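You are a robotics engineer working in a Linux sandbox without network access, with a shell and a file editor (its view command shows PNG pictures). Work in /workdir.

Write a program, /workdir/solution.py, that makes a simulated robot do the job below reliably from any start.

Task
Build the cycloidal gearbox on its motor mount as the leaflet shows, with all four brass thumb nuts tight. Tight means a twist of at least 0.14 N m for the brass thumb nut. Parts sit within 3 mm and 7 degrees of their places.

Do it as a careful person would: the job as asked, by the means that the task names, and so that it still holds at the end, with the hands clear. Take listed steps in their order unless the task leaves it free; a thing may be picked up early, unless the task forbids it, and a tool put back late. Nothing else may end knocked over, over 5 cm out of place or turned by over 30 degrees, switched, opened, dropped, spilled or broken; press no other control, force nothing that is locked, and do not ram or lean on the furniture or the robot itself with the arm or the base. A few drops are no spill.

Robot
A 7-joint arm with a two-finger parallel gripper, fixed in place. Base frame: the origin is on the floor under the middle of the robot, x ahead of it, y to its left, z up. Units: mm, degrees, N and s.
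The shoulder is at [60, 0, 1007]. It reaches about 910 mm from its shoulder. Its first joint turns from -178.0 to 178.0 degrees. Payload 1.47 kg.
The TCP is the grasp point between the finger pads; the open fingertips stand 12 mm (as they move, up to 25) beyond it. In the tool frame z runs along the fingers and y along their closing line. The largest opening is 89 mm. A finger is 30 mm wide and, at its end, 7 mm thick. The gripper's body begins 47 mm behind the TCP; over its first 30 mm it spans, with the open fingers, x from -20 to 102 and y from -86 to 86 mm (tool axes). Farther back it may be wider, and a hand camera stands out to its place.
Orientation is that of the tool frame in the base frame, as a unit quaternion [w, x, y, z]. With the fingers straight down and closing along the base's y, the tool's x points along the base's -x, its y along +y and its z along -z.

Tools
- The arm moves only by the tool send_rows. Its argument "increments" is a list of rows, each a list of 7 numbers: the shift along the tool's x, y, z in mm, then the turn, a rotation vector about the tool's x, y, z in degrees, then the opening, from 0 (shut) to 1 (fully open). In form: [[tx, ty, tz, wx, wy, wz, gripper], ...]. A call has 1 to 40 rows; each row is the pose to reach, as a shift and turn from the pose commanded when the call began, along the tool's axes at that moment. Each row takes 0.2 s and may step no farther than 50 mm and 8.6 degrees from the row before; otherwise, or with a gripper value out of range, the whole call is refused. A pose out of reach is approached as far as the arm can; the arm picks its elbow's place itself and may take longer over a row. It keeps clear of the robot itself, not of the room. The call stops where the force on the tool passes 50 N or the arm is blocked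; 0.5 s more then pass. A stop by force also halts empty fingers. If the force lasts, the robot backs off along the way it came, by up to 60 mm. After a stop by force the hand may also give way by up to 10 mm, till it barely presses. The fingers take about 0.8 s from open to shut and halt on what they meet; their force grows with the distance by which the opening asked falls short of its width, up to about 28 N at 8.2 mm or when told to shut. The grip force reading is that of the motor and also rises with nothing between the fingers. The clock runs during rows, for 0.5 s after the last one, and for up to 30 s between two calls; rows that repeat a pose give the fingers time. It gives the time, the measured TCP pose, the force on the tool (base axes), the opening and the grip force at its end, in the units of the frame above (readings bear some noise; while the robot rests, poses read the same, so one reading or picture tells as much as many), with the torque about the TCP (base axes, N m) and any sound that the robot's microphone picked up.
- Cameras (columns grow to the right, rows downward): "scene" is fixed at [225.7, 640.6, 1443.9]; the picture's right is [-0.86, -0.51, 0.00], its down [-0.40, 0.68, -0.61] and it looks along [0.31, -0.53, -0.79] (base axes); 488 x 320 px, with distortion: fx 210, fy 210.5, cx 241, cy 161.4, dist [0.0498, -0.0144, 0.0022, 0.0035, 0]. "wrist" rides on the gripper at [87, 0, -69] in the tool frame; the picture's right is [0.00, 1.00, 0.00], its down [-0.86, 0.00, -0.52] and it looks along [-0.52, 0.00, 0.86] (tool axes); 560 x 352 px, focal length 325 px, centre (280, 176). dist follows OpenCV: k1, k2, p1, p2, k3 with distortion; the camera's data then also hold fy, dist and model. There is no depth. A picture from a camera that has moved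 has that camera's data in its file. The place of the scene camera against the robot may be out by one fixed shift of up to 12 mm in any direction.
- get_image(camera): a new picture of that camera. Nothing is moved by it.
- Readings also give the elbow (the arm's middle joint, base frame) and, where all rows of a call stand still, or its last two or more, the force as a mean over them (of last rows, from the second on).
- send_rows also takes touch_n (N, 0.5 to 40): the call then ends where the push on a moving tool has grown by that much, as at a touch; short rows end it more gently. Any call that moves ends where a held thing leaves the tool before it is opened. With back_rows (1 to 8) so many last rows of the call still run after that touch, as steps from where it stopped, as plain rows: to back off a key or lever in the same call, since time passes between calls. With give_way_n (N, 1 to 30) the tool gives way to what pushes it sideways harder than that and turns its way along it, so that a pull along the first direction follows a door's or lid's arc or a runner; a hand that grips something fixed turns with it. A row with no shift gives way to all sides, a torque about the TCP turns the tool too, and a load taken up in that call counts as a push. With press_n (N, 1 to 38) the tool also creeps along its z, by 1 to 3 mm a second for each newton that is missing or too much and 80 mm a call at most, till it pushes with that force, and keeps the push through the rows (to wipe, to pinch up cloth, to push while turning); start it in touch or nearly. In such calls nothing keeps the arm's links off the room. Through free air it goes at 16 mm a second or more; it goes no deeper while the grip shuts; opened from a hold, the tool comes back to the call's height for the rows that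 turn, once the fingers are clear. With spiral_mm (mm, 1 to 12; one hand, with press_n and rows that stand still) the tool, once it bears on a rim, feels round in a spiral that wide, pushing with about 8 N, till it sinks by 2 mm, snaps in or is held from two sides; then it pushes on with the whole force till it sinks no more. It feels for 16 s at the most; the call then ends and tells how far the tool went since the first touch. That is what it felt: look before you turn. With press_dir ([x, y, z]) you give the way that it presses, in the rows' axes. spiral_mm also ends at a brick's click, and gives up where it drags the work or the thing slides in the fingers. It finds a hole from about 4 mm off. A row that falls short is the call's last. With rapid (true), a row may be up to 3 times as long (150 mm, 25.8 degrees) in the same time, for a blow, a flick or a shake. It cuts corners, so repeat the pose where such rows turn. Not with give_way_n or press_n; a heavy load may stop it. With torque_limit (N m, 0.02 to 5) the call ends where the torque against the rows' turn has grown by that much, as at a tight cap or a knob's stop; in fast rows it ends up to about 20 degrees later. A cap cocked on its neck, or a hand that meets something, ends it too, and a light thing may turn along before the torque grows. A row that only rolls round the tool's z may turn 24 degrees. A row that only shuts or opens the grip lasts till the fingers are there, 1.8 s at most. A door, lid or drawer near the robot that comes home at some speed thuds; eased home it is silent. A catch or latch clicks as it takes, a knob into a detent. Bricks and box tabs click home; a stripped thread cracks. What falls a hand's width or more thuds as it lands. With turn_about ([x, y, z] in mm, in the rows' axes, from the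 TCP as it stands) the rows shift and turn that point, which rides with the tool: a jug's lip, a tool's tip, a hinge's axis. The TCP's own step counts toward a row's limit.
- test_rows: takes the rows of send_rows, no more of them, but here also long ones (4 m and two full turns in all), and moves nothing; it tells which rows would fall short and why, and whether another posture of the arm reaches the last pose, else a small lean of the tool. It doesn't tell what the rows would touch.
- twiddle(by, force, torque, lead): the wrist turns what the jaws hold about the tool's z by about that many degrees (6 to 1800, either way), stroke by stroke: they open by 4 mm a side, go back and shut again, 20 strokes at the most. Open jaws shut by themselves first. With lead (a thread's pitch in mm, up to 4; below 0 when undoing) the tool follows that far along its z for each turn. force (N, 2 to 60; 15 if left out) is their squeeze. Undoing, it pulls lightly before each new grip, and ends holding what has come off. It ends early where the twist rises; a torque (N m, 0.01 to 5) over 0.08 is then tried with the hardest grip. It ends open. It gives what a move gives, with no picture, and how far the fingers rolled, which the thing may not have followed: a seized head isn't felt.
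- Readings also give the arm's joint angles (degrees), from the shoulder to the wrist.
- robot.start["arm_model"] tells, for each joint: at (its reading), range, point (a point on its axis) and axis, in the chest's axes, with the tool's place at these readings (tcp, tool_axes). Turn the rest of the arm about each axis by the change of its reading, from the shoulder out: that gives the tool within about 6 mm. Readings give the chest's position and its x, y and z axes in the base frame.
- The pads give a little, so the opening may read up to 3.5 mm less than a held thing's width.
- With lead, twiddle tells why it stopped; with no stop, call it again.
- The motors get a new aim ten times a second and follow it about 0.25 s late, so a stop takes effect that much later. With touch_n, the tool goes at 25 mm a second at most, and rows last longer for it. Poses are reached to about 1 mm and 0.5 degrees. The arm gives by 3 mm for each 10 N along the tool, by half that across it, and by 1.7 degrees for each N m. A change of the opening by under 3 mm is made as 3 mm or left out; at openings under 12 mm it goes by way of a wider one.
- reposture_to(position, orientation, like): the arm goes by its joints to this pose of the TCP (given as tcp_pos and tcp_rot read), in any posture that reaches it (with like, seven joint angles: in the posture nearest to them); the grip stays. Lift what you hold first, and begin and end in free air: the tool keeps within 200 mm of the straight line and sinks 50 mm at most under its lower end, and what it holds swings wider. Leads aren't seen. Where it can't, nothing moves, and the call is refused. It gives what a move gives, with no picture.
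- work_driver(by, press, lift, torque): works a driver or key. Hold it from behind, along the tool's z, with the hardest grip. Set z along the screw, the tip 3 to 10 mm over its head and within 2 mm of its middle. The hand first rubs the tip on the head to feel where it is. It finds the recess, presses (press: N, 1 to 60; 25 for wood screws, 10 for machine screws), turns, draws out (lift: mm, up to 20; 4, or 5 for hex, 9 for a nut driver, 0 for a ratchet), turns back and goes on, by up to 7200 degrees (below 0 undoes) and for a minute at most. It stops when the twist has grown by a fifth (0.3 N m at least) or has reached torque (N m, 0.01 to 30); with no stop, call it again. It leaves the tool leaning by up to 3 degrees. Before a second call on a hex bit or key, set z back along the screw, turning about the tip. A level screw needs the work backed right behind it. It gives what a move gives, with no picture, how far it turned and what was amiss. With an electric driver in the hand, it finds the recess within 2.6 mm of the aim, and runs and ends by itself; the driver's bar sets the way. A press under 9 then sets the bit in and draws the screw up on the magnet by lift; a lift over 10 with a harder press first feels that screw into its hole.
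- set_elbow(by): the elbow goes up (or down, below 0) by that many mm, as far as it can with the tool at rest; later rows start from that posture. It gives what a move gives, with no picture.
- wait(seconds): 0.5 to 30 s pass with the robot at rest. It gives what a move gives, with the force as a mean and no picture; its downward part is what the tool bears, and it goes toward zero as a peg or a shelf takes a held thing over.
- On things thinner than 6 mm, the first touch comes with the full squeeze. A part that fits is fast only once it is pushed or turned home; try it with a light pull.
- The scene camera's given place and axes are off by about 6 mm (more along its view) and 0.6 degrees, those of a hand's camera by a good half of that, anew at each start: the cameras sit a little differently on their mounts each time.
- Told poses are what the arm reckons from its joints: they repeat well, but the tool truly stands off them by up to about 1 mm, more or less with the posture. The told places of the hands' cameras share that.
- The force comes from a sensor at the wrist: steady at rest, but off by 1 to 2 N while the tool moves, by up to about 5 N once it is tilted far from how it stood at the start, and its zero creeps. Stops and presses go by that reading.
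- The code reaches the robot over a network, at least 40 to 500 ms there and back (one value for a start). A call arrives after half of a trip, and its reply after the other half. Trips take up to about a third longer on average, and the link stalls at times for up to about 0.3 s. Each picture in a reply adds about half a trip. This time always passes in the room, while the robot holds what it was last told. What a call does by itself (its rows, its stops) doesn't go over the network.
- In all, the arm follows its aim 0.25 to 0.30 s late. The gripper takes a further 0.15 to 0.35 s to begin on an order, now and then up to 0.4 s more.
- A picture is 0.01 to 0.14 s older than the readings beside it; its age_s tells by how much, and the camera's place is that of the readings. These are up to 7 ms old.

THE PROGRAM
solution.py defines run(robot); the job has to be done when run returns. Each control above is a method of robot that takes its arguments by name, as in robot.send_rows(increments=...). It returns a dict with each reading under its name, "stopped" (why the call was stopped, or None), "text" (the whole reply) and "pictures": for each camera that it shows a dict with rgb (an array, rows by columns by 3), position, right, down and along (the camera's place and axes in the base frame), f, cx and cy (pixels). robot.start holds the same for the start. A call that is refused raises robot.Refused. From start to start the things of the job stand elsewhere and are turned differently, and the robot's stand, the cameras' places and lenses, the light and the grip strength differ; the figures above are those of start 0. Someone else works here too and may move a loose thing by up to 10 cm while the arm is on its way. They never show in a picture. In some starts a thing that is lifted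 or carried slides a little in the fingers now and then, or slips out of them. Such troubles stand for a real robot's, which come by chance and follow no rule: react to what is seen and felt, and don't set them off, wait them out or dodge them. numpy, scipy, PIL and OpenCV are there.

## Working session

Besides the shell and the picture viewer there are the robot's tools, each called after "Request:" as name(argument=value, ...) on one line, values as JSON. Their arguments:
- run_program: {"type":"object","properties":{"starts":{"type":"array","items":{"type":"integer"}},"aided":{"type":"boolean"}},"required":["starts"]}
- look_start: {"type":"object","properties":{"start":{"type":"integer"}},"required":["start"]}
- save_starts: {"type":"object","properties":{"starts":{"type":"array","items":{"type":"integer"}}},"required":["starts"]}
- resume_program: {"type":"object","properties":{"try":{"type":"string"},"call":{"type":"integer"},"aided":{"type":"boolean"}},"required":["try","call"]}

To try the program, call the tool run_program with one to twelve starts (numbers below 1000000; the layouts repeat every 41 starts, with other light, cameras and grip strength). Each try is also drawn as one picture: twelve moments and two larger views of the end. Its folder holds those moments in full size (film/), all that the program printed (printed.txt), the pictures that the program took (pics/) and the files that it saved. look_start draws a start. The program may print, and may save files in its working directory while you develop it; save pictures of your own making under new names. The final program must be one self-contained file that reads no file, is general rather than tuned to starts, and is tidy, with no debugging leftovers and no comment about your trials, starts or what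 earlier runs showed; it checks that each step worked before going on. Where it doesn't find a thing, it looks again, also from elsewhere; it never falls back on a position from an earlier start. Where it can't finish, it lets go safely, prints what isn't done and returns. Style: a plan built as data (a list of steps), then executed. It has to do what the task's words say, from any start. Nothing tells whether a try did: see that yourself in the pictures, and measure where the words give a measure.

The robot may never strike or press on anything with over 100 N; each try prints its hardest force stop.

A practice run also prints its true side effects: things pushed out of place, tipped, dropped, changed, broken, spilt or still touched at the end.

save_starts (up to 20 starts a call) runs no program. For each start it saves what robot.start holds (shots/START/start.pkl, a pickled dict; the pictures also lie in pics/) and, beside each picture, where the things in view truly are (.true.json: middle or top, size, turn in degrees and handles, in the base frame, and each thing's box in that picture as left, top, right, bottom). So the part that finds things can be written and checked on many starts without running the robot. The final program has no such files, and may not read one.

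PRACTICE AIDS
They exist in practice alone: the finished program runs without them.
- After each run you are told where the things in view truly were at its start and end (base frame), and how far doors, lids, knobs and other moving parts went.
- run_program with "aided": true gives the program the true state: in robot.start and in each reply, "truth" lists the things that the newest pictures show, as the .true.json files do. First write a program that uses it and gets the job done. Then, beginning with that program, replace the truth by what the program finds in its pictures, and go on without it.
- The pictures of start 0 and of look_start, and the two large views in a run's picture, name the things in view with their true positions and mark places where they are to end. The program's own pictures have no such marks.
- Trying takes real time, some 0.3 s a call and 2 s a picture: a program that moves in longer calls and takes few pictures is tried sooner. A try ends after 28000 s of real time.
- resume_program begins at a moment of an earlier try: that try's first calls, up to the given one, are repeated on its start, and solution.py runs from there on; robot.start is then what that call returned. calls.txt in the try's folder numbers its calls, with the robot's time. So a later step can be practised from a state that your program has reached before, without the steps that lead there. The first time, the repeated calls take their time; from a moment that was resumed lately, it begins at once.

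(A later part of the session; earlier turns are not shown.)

```bash
cd /workdir && wc -l src/*.py && cat build.sh && cat src/50_job.py
```

```text
  176 src/10_shapes.py
  265 src/20_vision.py
  145 src/30_arm.py
  195 src/40_bench.py
  118 src/45_grasps.py
  489 src/50_job.py
 1388 total
#!/bin/bash
# build.sh [test file]: dev build of solution.py
cd /workdir; cat src/*.py $1 dev/rec.py > solution.py; cp solution.py dev/sol.py; python3 -c "import sys; sys.path.insert(0,'dev'); import sol"
# ---------------------------------------------------------------- the work

TRAVEL_HEIGHTS = 950.0, 1020.0, 1100.0
PLUMB_TILT = -31.0       # the camera then looks straight down
EASY_TILT = -25.0        # a hand that leans more folds the arm when it is raised near the shoulder
ATTEMPTS = 7
PUSH = 10.0
SLIDE = 4.5              # so far a part may hang lower in the fingers than it was gripped
HOME = 1.8               # a part whose top is felt this near its right height is in place
PITCH = 1.0
NUT_TORQUE, LEAST_TORQUE = 0.21, 0.17
# Views of the mount that calibrate the hand camera: roll, tilt, distance, pixel.
MOUNT_VIEWS = [(0, -28, 190, (0, 0)), (0, 0, 260, (150, -60)), (0, 0, 260, (-150, -60)), (-120, 0, 200, (0, 0)),
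               (-60, 0, 180, (0, -60)), (120, 0, 200, (0, 0)), (60, 0, 230, (0, 70)), (0, 0, 200, (0, 0))]
# Places that together show the mat: to the right of the mount, and beyond it.
MAT_VIEWS = [(-200, -110), (-200, 70), (0, 150), (230, 70), (230, -110), (0, -150)]


class Job:
    def __init__(self, robot):
        self.robot, self.hand = robot, Hand(robot)
        self.bench = None
        self.grasp = None        # how the thing in the hand is held
        self.presented = None    # the last seat to which a part was brought
        self.lost_at = {}        # for each kind, where one was last known to be

    # ------------------------------------------------------------ getting about

    def is_free(self, start, end):
        """Whether the hand, and what it holds, pass well clear of everything between two poses."""
        bench, grasp = self.bench, self.grasp
        for *point, yaw, tilt in np.linspace(start, end, 2 + int(np.abs(end - start).max() / 12)):
            if not grasp:
                room = bench.room(point, yaw, tilt, FULL_OPENING) - 30
            else:
                foot, kind = point + attitude(yaw, tilt) @ grasp.offset, grasp.thing.kind
                underside = level_grid(foot, 1.4 * max(kind.half), 6, foot[2]).reshape(-1, 3)
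                room = min(bench.room(point, yaw, tilt, kind.width, grasp.thing), bench.clearance(underside, grasp.thing))
            if room < 14:
                return False
        return True

    def travel(self, point, yaw, tilt, **manner):
        """Goes through free air to a pose over a point. A part is carried low, so that it cannot fall far."""
        hand = self.hand
        for z in np.arange(hand.at[2], hand.at[2] + 280, 8) if self.grasp else TRAVEL_HEIGHTS:
            start = np.r_[drawn_in(np.r_[hand.at[:2], max(z, hand.at[2])], hand.yaw, hand.tilt), hand.yaw, hand.tilt]
            end = np.r_[drawn_in(np.r_[point[:2], max(z, point[2])], yaw, tilt), yaw, tilt]
            poses = [start] + route(start, end)
            if all(map(self.is_free, poses, poses[1:])):
                break
        for pose in poses if start[2] > hand.at[2] + 5 else poses[1:]:
            hand.move(pose[:3], *pose[3:], **(manner if pose is end else {}))
            if abs(hand.joints[2]) > (60 if self.grasp else 25):
                self.raise_elbow()

    def raise_elbow(self):
        hand = self.hand
        high = drawn_in(np.r_[hand.at[:2], max(hand.at[2], TRAVEL_HEIGHTS[0] + 30 * hand.holding)], hand.yaw, hand.tilt)
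        if high[2] > hand.at[2] + 5:
            hand.move(high)
        with suppress(self.robot.Refused):
            hand.square_up(high, hand.yaw, hand.tilt)
        hand.stand(2)

    def look_over(self, aim):
        """Takes a wide picture of the bench round a place."""
        yaw, tilt = easy_yaw(aim), float(np.interp(apart(aim, SHOULDER), [350, 550, 800], [-15, -28, -45]))
        self.hand.opening = FULL_OPENING
        self.travel(viewpoint(aim, 420, yaw, tilt), yaw, tilt, rest=3)
        return self.hand.look()

    def look_down(self, point, yaw, tilt):
        self.hand.opening = FULL_OPENING
        self.travel(point, yaw, tilt, rest=4)
        return self.hand.look()

    def look_closely(self, thing, tilt, pixel=(0, 0)):
        """Takes a near picture of a thing's foot, from a side where nothing is in the way."""
        bench, foot = self.bench, thing.pose[:3]

        def merit(choice):
            point, yaw, distance = choice
            sight = np.linspace(foot, point + attitude(yaw, tilt) @ CAMERA_AT, 30)
            return (min(bench.clearance(sight, thing), 25) + 2 * min(bench.room(point, yaw, tilt, FULL_OPENING), 25)
                    + 100 * in_reach(point, yaw, tilt) - abs(yaw - easy_yaw(point)) / 20 - distance / 12)

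        point, yaw, _ = max(((viewpoint(foot, distance, yaw, tilt, pixel), yaw, distance)
                             for distance in (240, 290, 340) for yaw in easy_yaw(foot) + np.arange(-150, 151, 15)),
                            key=merit)
        self.hand.opening = FULL_OPENING
        self.travel(point, yaw, tilt)
        self.hand.move(drawn_in(point, yaw, tilt), rest=4, touch_n=10)
        return self.hand.look()

    # ------------------------------------------------------------ finding

    def sight_mount(self):
        hand, bearing = self.hand, mat_bearing(self.robot.start["pictures"]["scene"])
        hand.opening = FULL_OPENING
        hand.rise(TRAVEL_HEIGHTS[-1])
        for swing in (0, -30, 30, -60, 60):
            aim = SHOULDER * [1, 1, 0] + polar(550, bearing + swing, BENCH_Z)
            hand.square_up(viewpoint(aim, 460, easy_yaw(aim), -25), easy_yaw(aim), -25)
            view = hand.look_at(aim, 450, easy_yaw(aim), -25)
            for _, pose in spot(view, MOUNT, aim, 330, 2.0, 0.5):
                return refine([view], MOUNT, pose, windows=(4.0, 2.0))[0]
        raise Trouble("the motor mount is not seen")

    def find_mount(self):
        """Measures the mount, and with it the hand camera, by sight and by a touch on its washer."""
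        hand, mount = self.hand, self.sight_mount()
        centre = mount[:3] + PLATE * UP
        views = [hand.look_at(centre, distance, easy_yaw(centre) + roll, tilt, pixel)
                 for roll, tilt, distance, pixel in MOUNT_VIEWS]
        hand.lens, mount = calibrate(views, mount)
        mount[3] = shaft_flat(views[0], mount)
        hand.opening = 24
        touching = mount[:3] + (WASHER + tip_reach(hand.opening)) * UP
        hand.move(touching + 45 * UP, rest=2)
        if not hand.move(touching + 5 * UP, touch_n=4) or hand.creep(-10 * UP, 2):
            raise Trouble("the mount is not felt where it is seen")
        higher = hand.at[2] - touching[2]
        hand.lens[:3] -= higher * CAMERA_AXES[2]
        self.bench = Bench(mount + [0, 0, higher, 0])
        dbg("lens", hand.lens, "mount", self.bench.mount, higher)

    def search(self, kinds, first=(), thorough=False):
        """Looks over the mat till all things of these kinds are in clear sight."""
        bench = self.bench
        facing = easy_yaw(bench.mount) + 90
        frame = np.r_[bench.mount[:3], facing + wrap(bench.mount[3] - facing, 90)]
        for aim in [*first, *[placed([*offset, 0], frame) for offset in MAT_VIEWS]]:
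            if thorough or any(bench.lacks(kind) for kind in kinds):
                view = self.look_over(aim)
                bench.take_in(view, kinds)
                for thing in [] if thorough else bench.strays(view, *kinds):
                    bench.add(thing)
        dbg("search", [(t.kind.name[:6] + "*" * bool(t.kind.upright), *map(int, t.pose[:2]), round(float(t.score), 2)) for t in bench.things if t.part in kinds])

    def survey(self):
        self.search([kind for kind in LOOSE if kind is not PIN], thorough=True)
        self.bench.find_leaflet()

    def lose(self, thing, where):
        self.bench.remove(thing)
        self.lost_at.setdefault(thing.part, []).append(np.r_[where[:2], self.bench.mount[2]])

    def measure(self, thing, seat):
        """Looks at a thing from above; gives the picture if it is still there."""
        bench, kind = self.bench, thing.part
        if kind is RACK:
            view = self.look_down(thing.pose, easy_yaw(thing.pose) + 30 * (len(bench.tried) % 3), -10)
        elif thing.square:
            grasp = plan_grasp(bench, thing, seat)
            view = self.look_down(grasp.point(thing.pose, grasp.yaw), grasp.yaw, min(grasp.tilt, 0))
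        else:
            view = self.look_closely(thing, PLUMB_TILT)
        for score, pose in match(view, kind, thing.pose[:3], 14, 0.6 if kind.half[1] < 30 else 1.0)[:1]:
            dbg("look", score)
            if score > 0.75 or (score > (0.6 if thing.square else 0.7) and has_colour(view, kind, pose)):
                thing.kind, thing.pose, thing.score = kind, refine([view], kind, pose)[0], 1.0
                thing.square = pose[2] < bench.mount[2] + 1 and len(bench.tries(thing)) < 2
                dbg("A", "Up", thing.pose)
                return view
        for stray in [] if thing.square else bench.strays(view, kind):
            if stray.score > 0.62 and apart(stray.pose, thing.pose) < 25:
                thing.kind, thing.pose, thing.score = stray.kind, stray.pose, 1.0
                dbg("A", "Lying" if thing.kind.upright else "Skew", thing.pose, stray.score)
                return view
        return None

    def locate(self, kind, seat):
        """A loose thing of that kind and the picture in which it has just been measured."""
        bench = self.bench
        for _ in range(4):
            if not bench.all(kind) or (bench.lacks(kind) and kind in self.lost_at):
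                self.search([kind], self.lost_at.get(kind, [])[:-3:-1])
            if not bench.all(kind):
                break
            thing = max(bench.all(kind), key=lambda thing: thing.score)
            thing.score = 0.0
            view = self.measure(thing, seat)
            if view:
                return thing, view
            bench.tried.append((thing.pose, self.hand.yaw))
            self.lose(thing, thing.pose)
        raise Trouble(f"no loose {kind.name} is found")

    def racked_pin(self, seat):
        rack, view = self.locate(RACK, seat)
        feet = [foot for foot in placed(RACK_HOLES, rack.pose)
                if any(score > 0.5 for score, _ in match(view, PIN, foot, 3, 0.5))]
        dbg("pins", [round(float(max([s for s, _ in match(view, PIN, foot, 3, 0.5)], default=0)), 2) for foot in placed(RACK_HOLES, rack.pose)])
        self.bench.racked = len(feet)
        if feet:
            return Thing(PIN, np.r_[feet[len(self.bench.tried) % len(feet)], rack.pose[3]])
        return None

    # ------------------------------------------------------------ taking and setting down

    def held_pose(self):
        return np.r_[self.hand.at + self.hand.axes @ self.grasp.offset, self.hand.yaw + self.grasp.twist]

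    def take(self, grasp):
        hand, thing = self.hand, grasp.thing
        point = grasp.point(thing.pose, grasp.yaw)
        dbg("take", thing.pose, "roll", grasp.yaw - easy_yaw(point), "tilt", grasp.tilt, grasp.righting, grasp.direct, "room", self.bench.room(point, grasp.yaw, grasp.tilt, grasp.opening, thing), grasp.opening)
        if apart(hand.at, point) > 20 or abs(hand.yaw - grasp.yaw) > 20 or hand.at[2] < TRAVEL_HEIGHTS[0] - 10:
            self.travel(point, grasp.yaw, grasp.tilt)
        hand.opening = grasp.opening
        self.bench.tried.append((thing.pose, grasp.yaw))
        hand.move(point + APPROACH * UP, grasp.yaw, grasp.tilt, rest=3)
        if not hand.move(point, grasp.yaw, grasp.tilt, touch_n=4) and hand.at[2] > point[2] + (2 if thing.square else 5):
            raise Trouble(f"the hand met something over the {thing.kind.name}")
        self.grasp = grasp
        hand.grip(0)
        grasp.offset = (thing.pose[:3] - hand.at) @ hand.axes * [1, 0, 1]
        grasp.twist = thing.pose[3] - hand.yaw
        narrowest = 2 * min(thing.kind.half[:2]) if thing.kind.upright and not grasp.righting else thing.kind.width
        if not narrowest - 3.5 < hand.width < thing.kind.width + (3.5 if thing.square else 6):
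            width = hand.width
            hand.grip(grasp.opening)
            raise Trouble(f"the fingers stopped {width:.0f} mm apart on the {thing.kind.name}")
        self.bench.tried.pop()
        hand.creep(20 * UP, 15, step=5)
        hand.rise(point[2] + APPROACH)

    def set_down(self):
        """Stands the held thing on a roomy place of the mat."""
        hand, bench, grasp = self.hand, self.bench, self.grasp
        thing, place = grasp.thing, bench.free_spot(hand.at, grasp.thing)
        tilt, opening = grasp.tilt + grasp.righting, thing.kind.width + 10

        def merit(yaw):
            point = grasp.point(place, yaw, tilt)
            room = min(bench.room(point, yaw, tilt, opening, thing), 25)
            ease = min(stretch(point, yaw, tilt), 320) / 10 - abs(yaw - easy_yaw(place)) / 15 - abs(yaw - hand.yaw) / 20
            return room + ease + 100 * in_reach(point + APPROACH * UP, yaw, tilt)

        yaw = max(easy_yaw(place) + np.arange(-120, 121, 20), key=merit)
        point = grasp.point(place, yaw, tilt) + (thing.kind.half[0] if grasp.righting else 0) * UP
        self.travel(point, yaw, max(tilt, EASY_TILT))
        hand.move(point + APPROACH * UP, yaw, tilt, rest=1)
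        if hand.move(point + 8 * UP, touch_n=4):
            hand.creep(-20 * UP, 1.5)
        thing.kind, thing.pose = thing.part if grasp.righting else thing.kind, self.held_pose()
        dbg("set down", thing.pose, "roll", yaw - easy_yaw(place), tilt)
        thing.pose[2] = bench.mount[2]
        if thing not in bench.things:
            bench.things.append(thing)
        self.let_go(opening)
        hand.move([*hand.at[:2], TRAVEL_HEIGHTS[0] - 10], tilt=max(tilt, EASY_TILT))

    def let_go(self, opening):
        hand = self.hand
        hand.grip(opening)
        self.grasp = None
        hand.move(drawn_in(hand.at + APPROACH * UP, hand.yaw, hand.tilt), rest=2)

    def fetch(self, seat):
        """Gets a part into the hand as its seat needs it, by way of a better place where need be."""
        for _ in range(4):
            thing = seat.kind is PIN and self.bench.racked and self.racked_pin(seat)
            thing = thing or self.locate(seat.kind, seat)[0]
            if thing.kind is FLANGE and plan_grasp(self.bench, thing, seat).direct:
                thing.pose[3] = flange_yaw(self.look_closely(thing, 18, (0, 60)), thing.pose)
            self.take(plan_grasp(self.bench, thing, seat))
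            if self.grasp.direct:
                return
            self.set_down()
        raise Trouble(f"the {seat.kind.name} cannot be held as its seat needs it")

    # ------------------------------------------------------------ building

    def present(self, seat):
        """Carries the part over its seat and gives the tool's yaw. A large part may have turned on the way."""
        hand, grasp, goal = self.hand, self.grasp, seat.pose(self.bench.mount)
        _, yaw = seating(self.bench, seat, grasp)
        if apart(hand.at, goal) > 160:
            self.travel(grasp.point(goal, yaw) + polar(125, heading(hand.at - goal[:3])), yaw, grasp.tilt)
        self.presented = seat
        self.travel(grasp.point(goal, yaw), yaw, grasp.tilt, pace=16)
        hand.move(grasp.point(goal, yaw) + (max(seat.entry, STUD_TOP) - seat.at[2] + 12) * UP, rest=2)
        if seat.kind in (*DISCS, COVER):
            view, held = hand.look(), self.held_pose()
            for score, pose in match(view, seat.kind, held[:3], 9, 0.8, held[3] + np.arange(-21, 22, 3))[:1]:
                turned = refine([view], seat.kind, pose, rise=3)[0][3] - held[3]
                dbg("in hand", score, refine([view], seat.kind, pose, rise=3)[0] - held)
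                if score > 0.3:
                    grasp.twist, yaw = grasp.twist + turned, yaw - turned
        return yaw

    def short_of(self, seat):
        return self.held_pose()[2] - seat.pose(self.bench.mount)[2]

    def offer(self, seat, yaw):
        """Lowers the part toward its seat till it bears; gives how far it is from home."""
        hand, home = self.hand, self.grasp.point(seat.pose(self.bench.mount), yaw)
        over = np.r_[home[:2], min(hand.at[2] + 4.5, home[2] + seat.entry - seat.at[2] + 8)]
        hand.rise(over[2])
        hand.move(over, yaw, self.grasp.tilt, rest=3)
        hand.creep((home[2] - 0.6 - hand.at[2]) * UP, 0.55 * seat.kind.push, step=0.24 * seat.kind.push)
        dbg("offer", (self.held_pose() - seat.pose(self.bench.mount))[:3])
        return self.short_of(seat)

    def work_home(self, seat, yaw):
        """Offers the part at each of its turns, then presses and feels round where it went deepest.

        Gives the tool's yaw in the middle of the part's play."""
        depths = []
        for twist in seat.twists:
            depths.append((self.offer(seat, yaw + twist), twist))
            if depths[-1][0] < SLIDE:
                break
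        for _, twist in sorted(depths)[:3]:
            if abs(self.hand.yaw - yaw - twist) > 1:
                self.offer(seat, yaw + twist)
            for width in (0, 3, 4.5, 0, 3):
                force = PUSH if self.short_of(seat) < seat.entry - seat.at[2] - 5 else seat.kind.push
                if width and self.short_of(seat) > SLIDE:
                    self.hand.press(force, 3, spiral_mm=width)
                    dbg("spiral", (self.held_pose() - seat.pose(self.bench.mount))[:3])
                elif not width and self.short_of(seat) > 1.2:
                    self.hand.press(force, 9)
                    dbg("pressed", (self.held_pose() - seat.pose(self.bench.mount))[:3])
            if self.short_of(seat) <= SLIDE:
                return yaw + twist + 4 * np.sign(twist)
        raise Trouble(f"the {seat.kind.name} stays {self.short_of(seat):.0f} mm over its seat")

    def square_cam(self):
        """Draws the seated disc sideways, so that the flat of its cam lies on that of the shaft."""
        hand, middle = self.hand, self.hand.at
        hand.move(middle - polar(3, self.bench.mount[3]), rest=2)
        dbg("nudge", (hand.at - middle) @ spin(self.bench.mount[3]), hand.force @ spin(self.bench.mount[3]))
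        hand.move(middle - polar(0.3, self.bench.mount[3]), rest=1)

    def feel_top(self, seat):
        """Feels for the part in its seat with the fingertips; gives how much too high it stands."""
        hand, kind, goal = self.hand, seat.kind, seat.pose(self.bench.mount)
        yaw = hand.yaw if apart(hand.at, goal) < 10 else easy_yaw(goal)
        top = goal[:3] + (kind.height + tip_reach(kind.probe)) * UP
        if kind in (RED_CAM, BLUE_CAM):
            top[:2] = self.bench.mount[:2]
        if apart(hand.at, goal) >= 10:
            self.travel(top, yaw, 0)
        hand.opening = kind.probe
        hand.move(top + 50 * UP, yaw, 0, rest=3)
        if hand.move(top + 5 * UP, touch_n=3) and hand.creep(-9 * UP, 2, step=1.5):
            hand.rise(top[2] + 50)
            dbg("felt nothing")
            return -np.inf
        if HOME < hand.at[2] - top[2] < SLIDE + 1 and kind is not NUT:
            hand.press(PUSH, 9)
        high = hand.at[2] - top[2]
        dbg("felt", high)
        hand.rise(top[2] + 50)
        return high

    def sits(self, seat):
        """Whether the part is felt in its place. One that stands too high is taken off again."""
        high, goal = self.feel_top(seat), seat.pose(self.bench.mount)
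        if abs(high) < HOME:
            self.bench.built.append(Thing(seat.kind, goal))
        elif high > 0:
            self.take(plan_grasp(self.bench, Thing(seat.kind, goal + [0, 0, 0.7 * high, 0], square=False), seat))
            self.set_down()
        return abs(high) < HOME

    def fit_part(self, stages, finish=None):
        """Takes a part through its stages, of which the last is its seat."""
        seat = stages[-1]
        if self.presented is seat and self.sits(seat):
            return
        self.fetch(seat)
        yaw = self.present(seat)
        for stage in stages:
            yaw = self.work_home(stage, yaw)
        if finish:
            finish(self)
        self.bench.remove(self.grasp.thing)
        self.let_go(seat.kind.width + 6)
        if not self.sits(seat):
            raise Trouble(f"the {seat.kind.name} is not felt in its place")

    def start_nut(self, seat):
        """Leaves the fingers round a nut that stands on the stud."""
        hand, on_thread = self.hand, seat.entry - seat.at[2] - 1
        high = self.feel_top(seat) if self.presented is seat else -np.inf
        if high > -HOME:
            hand.grip(NUT.width + 12)
            point = seat.pose(self.bench.mount)[:3] + (high + NUT.tips + tip_reach(NUT.width)) * UP
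            if not hand.move(point, touch_n=4):
                raise Trouble("the hand met something over the stud")
            return
        self.fetch(seat)
        if self.offer(seat, self.present(seat)) > on_thread:
            felt = hand.press(8, 3, spiral_mm=3)
            dbg("spiral", felt[18:40], (self.held_pose() - seat.pose(self.bench.mount))[:3])
            if self.short_of(seat) > on_thread and "held from two sides" not in felt:
                raise Trouble("the thumb nut does not find its stud")
        self.bench.remove(self.grasp.thing)
        self.grasp = None

    def screw_on(self, seat):
        self.start_nut(seat)
        for _ in range(4):
            stopped = self.hand.twiddle(by=1800, lead=PITCH, torque=NUT_TORQUE)
            if stopped:
                break
        self.let_go(NUT.width + 10)
        slipping = re.search(r"at about ([\d.]+) N m", stopped)
        if "torque asked" not in stopped and not (slipping and float(slipping[1]) >= LEAST_TORQUE):
            raise Trouble(f"the thumb nut did not get tight: {stopped or 'the twist did not rise'}")
        if abs(self.feel_top(seat)) > HOME:
            raise Trouble("the thumb nut is not felt down on the cover")
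        self.bench.built.append(Thing(NUT, seat.pose(self.bench.mount)))

    # ------------------------------------------------------------ when things go amiss

    def clear_hand(self):
        """Leaves the hand empty and in free air."""
        hand, grasp = self.hand, self.grasp
        if hand.at[2] < TRAVEL_HEIGHTS[0] - APPROACH:
            hand.move(drawn_in(hand.at + APPROACH * UP, hand.yaw, hand.tilt), touch_n=25)
        if hand.holding:
            self.set_down()
        elif grasp:
            self.lose(grasp.thing, hand.at)
            self.grasp = None

    def attempt(self, step):
        """Does a step, afresh where it goes amiss; tells whether it is done."""
        if self.bench:
            self.bench.tried.clear()
        for number in range(ATTEMPTS + 1):
            try:
                if number:
                    self.clear_hand()
                if number < ATTEMPTS:
                    step.action(self, *step.arguments)
                    return True
            except (Trouble, self.robot.Refused) as trouble:
                print(f"{step.what}: {trouble}")
        return False


# ---------------------------------------------------------------- the plan

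@dataclass(eq=False)
class Step:
    what: str
    action: object
    arguments: tuple = ()


def fitting(kind, at, entry, finish=None, which=""):
    return Step(f"fit {kind.name}{which}", Job.fit_part, ([Seat(kind, at, entry)], finish))


def layer(cam, disc, throw, z, which):
    at = np.array([throw, 0, z])
    return [fitting(cam, at, SHAFT_TOP), fitting(BUSH, at, z + 9, which=which),
            fitting(disc, at, z + 9, Job.square_cam)]


PLAN = [
    Step("find the motor mount", Job.find_mount),
    Step("find the parts", Job.survey),
    *layer(RED_CAM, ORANGE_DISC, THROW, WASHER, " 1"),
    *layer(BLUE_CAM, TEAL_DISC, -THROW, WASHER + 9, " 2"),
    *[fitting(PIN, polar(PIN_CIRCLE, 45 * k, PLATE - 10), WASHER + 18, which=f" {k + 1}") for k in range(8)],
    Step("fit output flange", Job.fit_part,
         ([Seat(FLANGE, np.array([-THROW, 0, WASHER + 9]), WASHER + 18, (0, 8.6, -8.6, 17.1, -17.1, 25.7)),
           Seat(FLANGE, (WASHER + 1) * UP, WASHER + 9, (0, 3, -3))],)),
    fitting(COVER, POST_TOP * UP, WASHER + 1 + FLANGE.height),
    *[Step(f"screw on thumb nut {k + 1}", Job.screw_on,
           (Seat(NUT, polar(STUD_CIRCLE, angle, POST_TOP + COVER.ledge), STUD_TOP),))
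      for k, angle in enumerate((45, 225, 135, 315))],
]


def run(robot):
    job = Job(robot)
    for number, step in enumerate(PLAN):
        if not job.attempt(step):
            print("Not done:", "; ".join(step.what for step in PLAN[number:]))
            return
    print("The gearbox is built and its four thumb nuts are tight.")
```

```bash
cd /workdir && cat src/30_arm.py src/45_grasps.py
```

```text
# ---------------------------------------------------------------- moving
# The tool's attitude is a yaw, the heading in which its camera looks, and a tilt,
# which swings the fingers toward that heading. Yaws are not wrapped: they follow joint 7.

SHOULDER = np.array([60.0, 0.0, 1007.0])
FULL_OPENING = 88.8
WRIST_REACH = 646.0


def attitude(yaw, tilt=0.0):
    return Rotation.from_euler("ZY", [yaw, 180 - tilt], degrees=True).as_matrix()


def easy_yaw(point):
    """The yaw at which joint 7 stands in the middle of its range."""
    return heading(np.asarray(point)[:2] - SHOULDER[:2]) + 180


def stretch(point, yaw, tilt):
    """How far the wrist is from the shoulder."""
    along = attitude(yaw, tilt)[:, 2]
    flange = point - 246.8 * along - SHOULDER
    outward = flange - (flange @ along) * along
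    return float(np.linalg.norm(flange - 76 * outward / np.linalg.norm(outward)))


def in_reach(point, yaw, tilt, spare=6.0):
    return 130 < stretch(point, yaw, tilt) < WRIST_REACH - spare and abs(yaw - easy_yaw(point)) < 168


class Hand:
    """The arm and its gripper, with their latest readings."""

    def __init__(self, robot):
        self.robot = robot
        self.lens = np.zeros(8)
        self.note(robot.start)
        self.opening = self.width

    def note(self, reply):
        w, x, y, z = reply["tcp_rot"]
        self.at = np.array(reply["tcp_pos"], float)
        self.axes = Rotation.from_quat([x, y, z, w]).as_matrix()
        self.width, self.joints = reply["width"], reply["joint angles"]
        self.force = np.array(reply["contact_force"], float)
        by_joint = easy_yaw(self.at) - self.joints[6]
        self.yaw = by_joint + wrap(heading(self.axes[:, 1]) - 90 - by_joint)
        self.tilt = float(np.degrees(np.arcsin(-self.axes[2, 0])))
        return reply

    @property
    def holding(self):
        return self.opening == 0 and self.width > 3

    def send(self, rows, **options):
        grip = float(np.clip(self.opening / FULL_OPENING, 0, 1))
        held = self.holding
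        reply = self.note(self.robot.send_rows(increments=[[*map(float, row), grip] for row in rows], **options))
        if held and (not self.holding or "left the tool" in (reply["stopped"] or "")):
            self.width = 0.0
            raise Trouble("the fingers hold nothing")
        return reply

    def stand(self, rows, **options):
        return self.send([np.zeros(6)] * rows, **options)

    def row(self, point, axes):
        turn = Rotation.from_matrix(self.axes.T @ axes).as_rotvec(degrees=True)
        return np.r_[self.axes.T @ (point - self.at), turn]

    def move(self, point, yaw=None, tilt=None, rest=0, pace=45.0, **options):
        """Goes straight to a pose, easing in and out, and rests there for some rows."""
        goal = np.r_[point, self.yaw if yaw is None else yaw, self.tilt if tilt is None else tilt]
        while True:
            start = np.r_[self.at, self.yaw, self.tilt]
            way = goal - start
            length = max(np.linalg.norm(way[:3]) / pace, np.linalg.norm(way[3:]) / 8, 1e-6)
            if length <= 20:
                break
            halfway = start + way / 2
            self.move(halfway[:3], *halfway[3:])
        ease = [step for step in (0.07, 0.4) if 3 * step < length]
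        margin = max(ease, default=0)
        marks = np.linspace(margin, length - margin, int(np.ceil(length - 2 * margin)) + 1)[1:]
        marks = [*ease[1:], *marks, *[length - step for step in ([0] + ease)[-2::-1]]]
        poses = [start + way * mark / length for mark in marks]
        rows = [self.row(pose[:3], attitude(*pose[3:])) for pose in poses]
        reply = self.send(rows + rows[-1:] * rest, **options)
        if "touch_n" in options and reply["stopped"]:
            return False
        if reply["stopped"] or np.linalg.norm(self.at - goal[:3]) > 5 or abs(self.yaw - goal[3]) > 3:
            raise Trouble(f"the arm did not get to {goal.round()}: {reply['stopped'] or 'out of reach'}")
        return True

    def creep(self, way, touch, step=2.4):
        """Shifts the tool slowly; tells whether it went all the way without a touch."""
        count = int(np.clip(np.linalg.norm(way) / step, 1, 40))
        rows = [self.row(self.at + way * (k + 1) / count, self.axes) for k in range(count)]
        return not self.send(rows, touch_n=touch)["stopped"]

    def press(self, force, rows, **options):
        """Presses down for a while, and then takes the strain out of the arm."""
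        unloaded = self.force
        stopped = self.stand(rows, press_n=force, press_dir=[*map(float, -self.axes[2])], **options)["stopped"]
        for _ in range(0 if stopped else 5):
            load = self.force - unloaded
            if np.linalg.norm(load) < 2:
                break
            self.send([np.r_[load @ self.axes * max(0.3, 1.2 / np.linalg.norm(load)), 0, 0, 0]] * 2)
        return stopped or ""

    def twiddle(self, **arguments):
        stopped = self.note(self.robot.twiddle(**arguments))["stopped"]
        self.opening = self.width
        return stopped or ""

    def rise(self, z):
        if self.at[2] < z - 3:
            self.move([*self.at[:2], z])

    def square_up(self, point, yaw, tilt=0.0):
        """Goes to a pose in free air by the joints, ending with the elbow on top."""
        x, y, z, w = Rotation.from_matrix(attitude(yaw, tilt)).as_quat()
        like = [easy_yaw(point) - 180, 10, 0, 100, 0, 70, easy_yaw(point) - yaw]
        self.note(self.robot.reposture_to(position=[*map(float, point)], like=[*map(float, like)],
                                          orientation=[*map(float, (w, x, y, z))]))

    def grip(self, opening):
        self.opening = opening
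        self.stand(1)

    def look(self):
        return View(self.robot.get_image(camera="wrist")["pictures"]["wrist"], self.lens, self.width)

    def look_at(self, target, distance, yaw, tilt, pixel=(0, 0)):
        """Takes a picture that shows the target so many pixels off its middle."""
        self.move(viewpoint(target, distance, yaw, tilt, pixel), yaw, tilt, rest=3)
        return self.look()


def viewpoint(target, distance, yaw, tilt, pixel=(0, 0)):
    ray = CAMERA_AXES @ np.r_[pixel, 325.0]
    return np.asarray(target[:3]) - attitude(yaw, tilt) @ (CAMERA_AT + distance * ray / np.linalg.norm(ray))


# ---------------------------------------------------------------- grasps

APPROACH = 60.0          # the last of the way down is felt for
FINGER_HALF = 15.0


@dataclass(eq=False)
class Seat:
    kind: Kind
    at: np.ndarray        # where the part's foot ends, in the mount's frame
    entry: float          # height at which its foot first meets what guides it
    twists: tuple = (0,)  # turns at which it is offered

    def pose(self, mount):
        return np.r_[placed(self.at, mount), mount[3]]


@dataclass
class Grasp:
    thing: Thing
    yaw: float
    tilt: float
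    offset: np.ndarray    # the thing's foot in the tool frame
    twist: float          # the thing's yaw less the tool's
    opening: float
    righting: float = 0.0    # change of tilt that stands a fallen thing up
    direct: bool = False     # whether the thing can go to its seat as it is held

    def point(self, pose, yaw, tilt=None):
        """Where the TCP stands when the thing is at a pose."""
        return pose[:3] - attitude(yaw, self.tilt if tilt is None else tilt) @ self.offset


def grasp_of(thing, yaw, tilt, shift=0.0, righting=0.0):
    """A leaning hand takes a low thing with the lower corners of its fingers; a shifted one, with their edges."""
    kind, axes = thing.kind, attitude(yaw, tilt)
    lean, tips = max(abs(axes[2, 0]), 1e-6), 1.5 if righting else kind.tips + 2 * bool(shift)
    aside, ahead = np.sign(tilt) * max(0.0, FINGER_HALF - (tips - kind.ledge - 1) / lean), shift
    if kind in DISCS and thing.square and tilt:
        ahead = -max(placed(kind.outline, [0, 0, 0, thing.pose[3] - yaw]), key=lambda row: row[1])[0]
    offset = [aside, 0, tip_reach(kind.width)] + polar(ahead, yaw, -tips) @ axes
    direct = thing.square and not shift and (-15 if kind is PIN else 0) <= tilt <= 0
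    return Grasp(thing, yaw, tilt, offset, thing.pose[3] - yaw, kind.width, righting, direct)


def yaws_round(middle, first, period, span):
    return np.arange(middle - span + (first - middle + span) % period, middle + span, period)


def seating(bench, seat, grasp):
    """The merit of the best tool yaw at which a thing held so goes to its seat, and that yaw."""
    kind, goal = seat.kind, seat.pose(bench.mount)
    middle, choices = easy_yaw(goal), []
    for yaw in yaws_round(middle, goal[3] - (grasp.twist if kind.period else 0), kind.period or 45, 150):
        point = grasp.point(goal, yaw)
        if in_reach(point + 20 * UP, yaw, grasp.tilt, spare=0):
            room = bench.room(point, yaw, grasp.tilt, kind.width + 6)
            if room > 0.5:
                choices.append((min(room, 4) - ((yaw - middle) / 90) ** 2, yaw))
    return max(choices, default=None)


def ways_to_take(thing):
    """All grasps of a thing that are in reach."""
    kind, middle = thing.kind, easy_yaw(thing.pose)
    plumb, leaning = [(0, 0), (0, -9), (0, 9)], [(tilt, 0) for tilt in (8, 16, *range(-10, -50, -5))]
    if kind in DISCS and thing.square:
        families = [(90, 180 / 7, plumb), (0, 180 / 7, leaning)]
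    else:
        families = [(0, 10 if thing.square else 22.5, plumb + [(-5, 0)] + leaning)]
    if kind.upright:
        families.append((0, 180, [(28, 13, -90) if thing.part is PIN else (0, FINGER_HALF + 1 - kind.half[0], -60)]))
    for first, period, manners in families:
        for yaw in yaws_round(middle, thing.pose[3] + first, period, 162):
            for grasp in (grasp_of(thing, yaw, *manner) for manner in manners):
                point = grasp.point(thing.pose, yaw)
                if in_reach(point, yaw, grasp.tilt) and in_reach(point + APPROACH * UP, yaw, grasp.tilt):
                    yield from (replace(grasp, opening=kind.width + slack) for slack in (14, 7))


def plan_grasp(bench, thing, seat):
    """The roomiest easy grasp; one that also serves at the seat is preferred."""
    def ease(grasp):
        tried = sum(np.exp(-((grasp.yaw - yaw) / 40) ** 2) for yaw in bench.tries(thing))
        return (grasp.opening / 2 - ((grasp.yaw - easy_yaw(thing.pose)) / 90) ** 2 - abs(grasp.tilt) / 5
                - abs(grasp.offset[0]) / 3 + 25 * bool(grasp.righting) - 10 * tried)

    best = -np.inf, None
    for grasp in sorted(ways_to_take(thing), key=ease, reverse=True):
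        if ease(grasp) + 6 + 24 * grasp.direct <= best[0]:
            continue
        room = bench.room(grasp.point(thing.pose, grasp.yaw), grasp.yaw, grasp.tilt, grasp.opening, thing)
        merit = ease(grasp) + min(room, 12) / 2 - 8 * max(0, 3 - room)
        if grasp.direct and merit + 24 > best[0]:
            seated = seating(bench, seat, grasp)
            grasp.direct, merit = bool(seated), merit + (20 + seated[0] if seated else 0)
        if room > -4 and merit > best[0]:
            best = merit, grasp
    if best[1] is None:
        raise Trouble(f"the hand cannot get at the {thing.kind.name}")
    return best[1]


def drawn_in(point, yaw, tilt, spare=6.0):
    """The point, or else the nearest one toward the shoulder that is in reach."""
    points = (point + polar(way, easy_yaw(point)) for way in range(0, 300, 5))
    return next((point for point in points if in_reach(point, yaw, tilt, spare)), point)


def route(start, end, bends=2):
    """Poses [x, y, z, yaw, tilt] that lead to the end without leaving the arm's reach."""
    if not bends or all(in_reach(pose[:3], *pose[3:], spare=2) for pose in np.linspace(start, end, 12)[1:]):
        return [end]
    middle = (start + end) / 2
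    middle[:3] = drawn_in(middle[:3], *middle[3:], spare=40)
    return route(start, middle, bends - 1) + route(middle, end, bends - 1)
```

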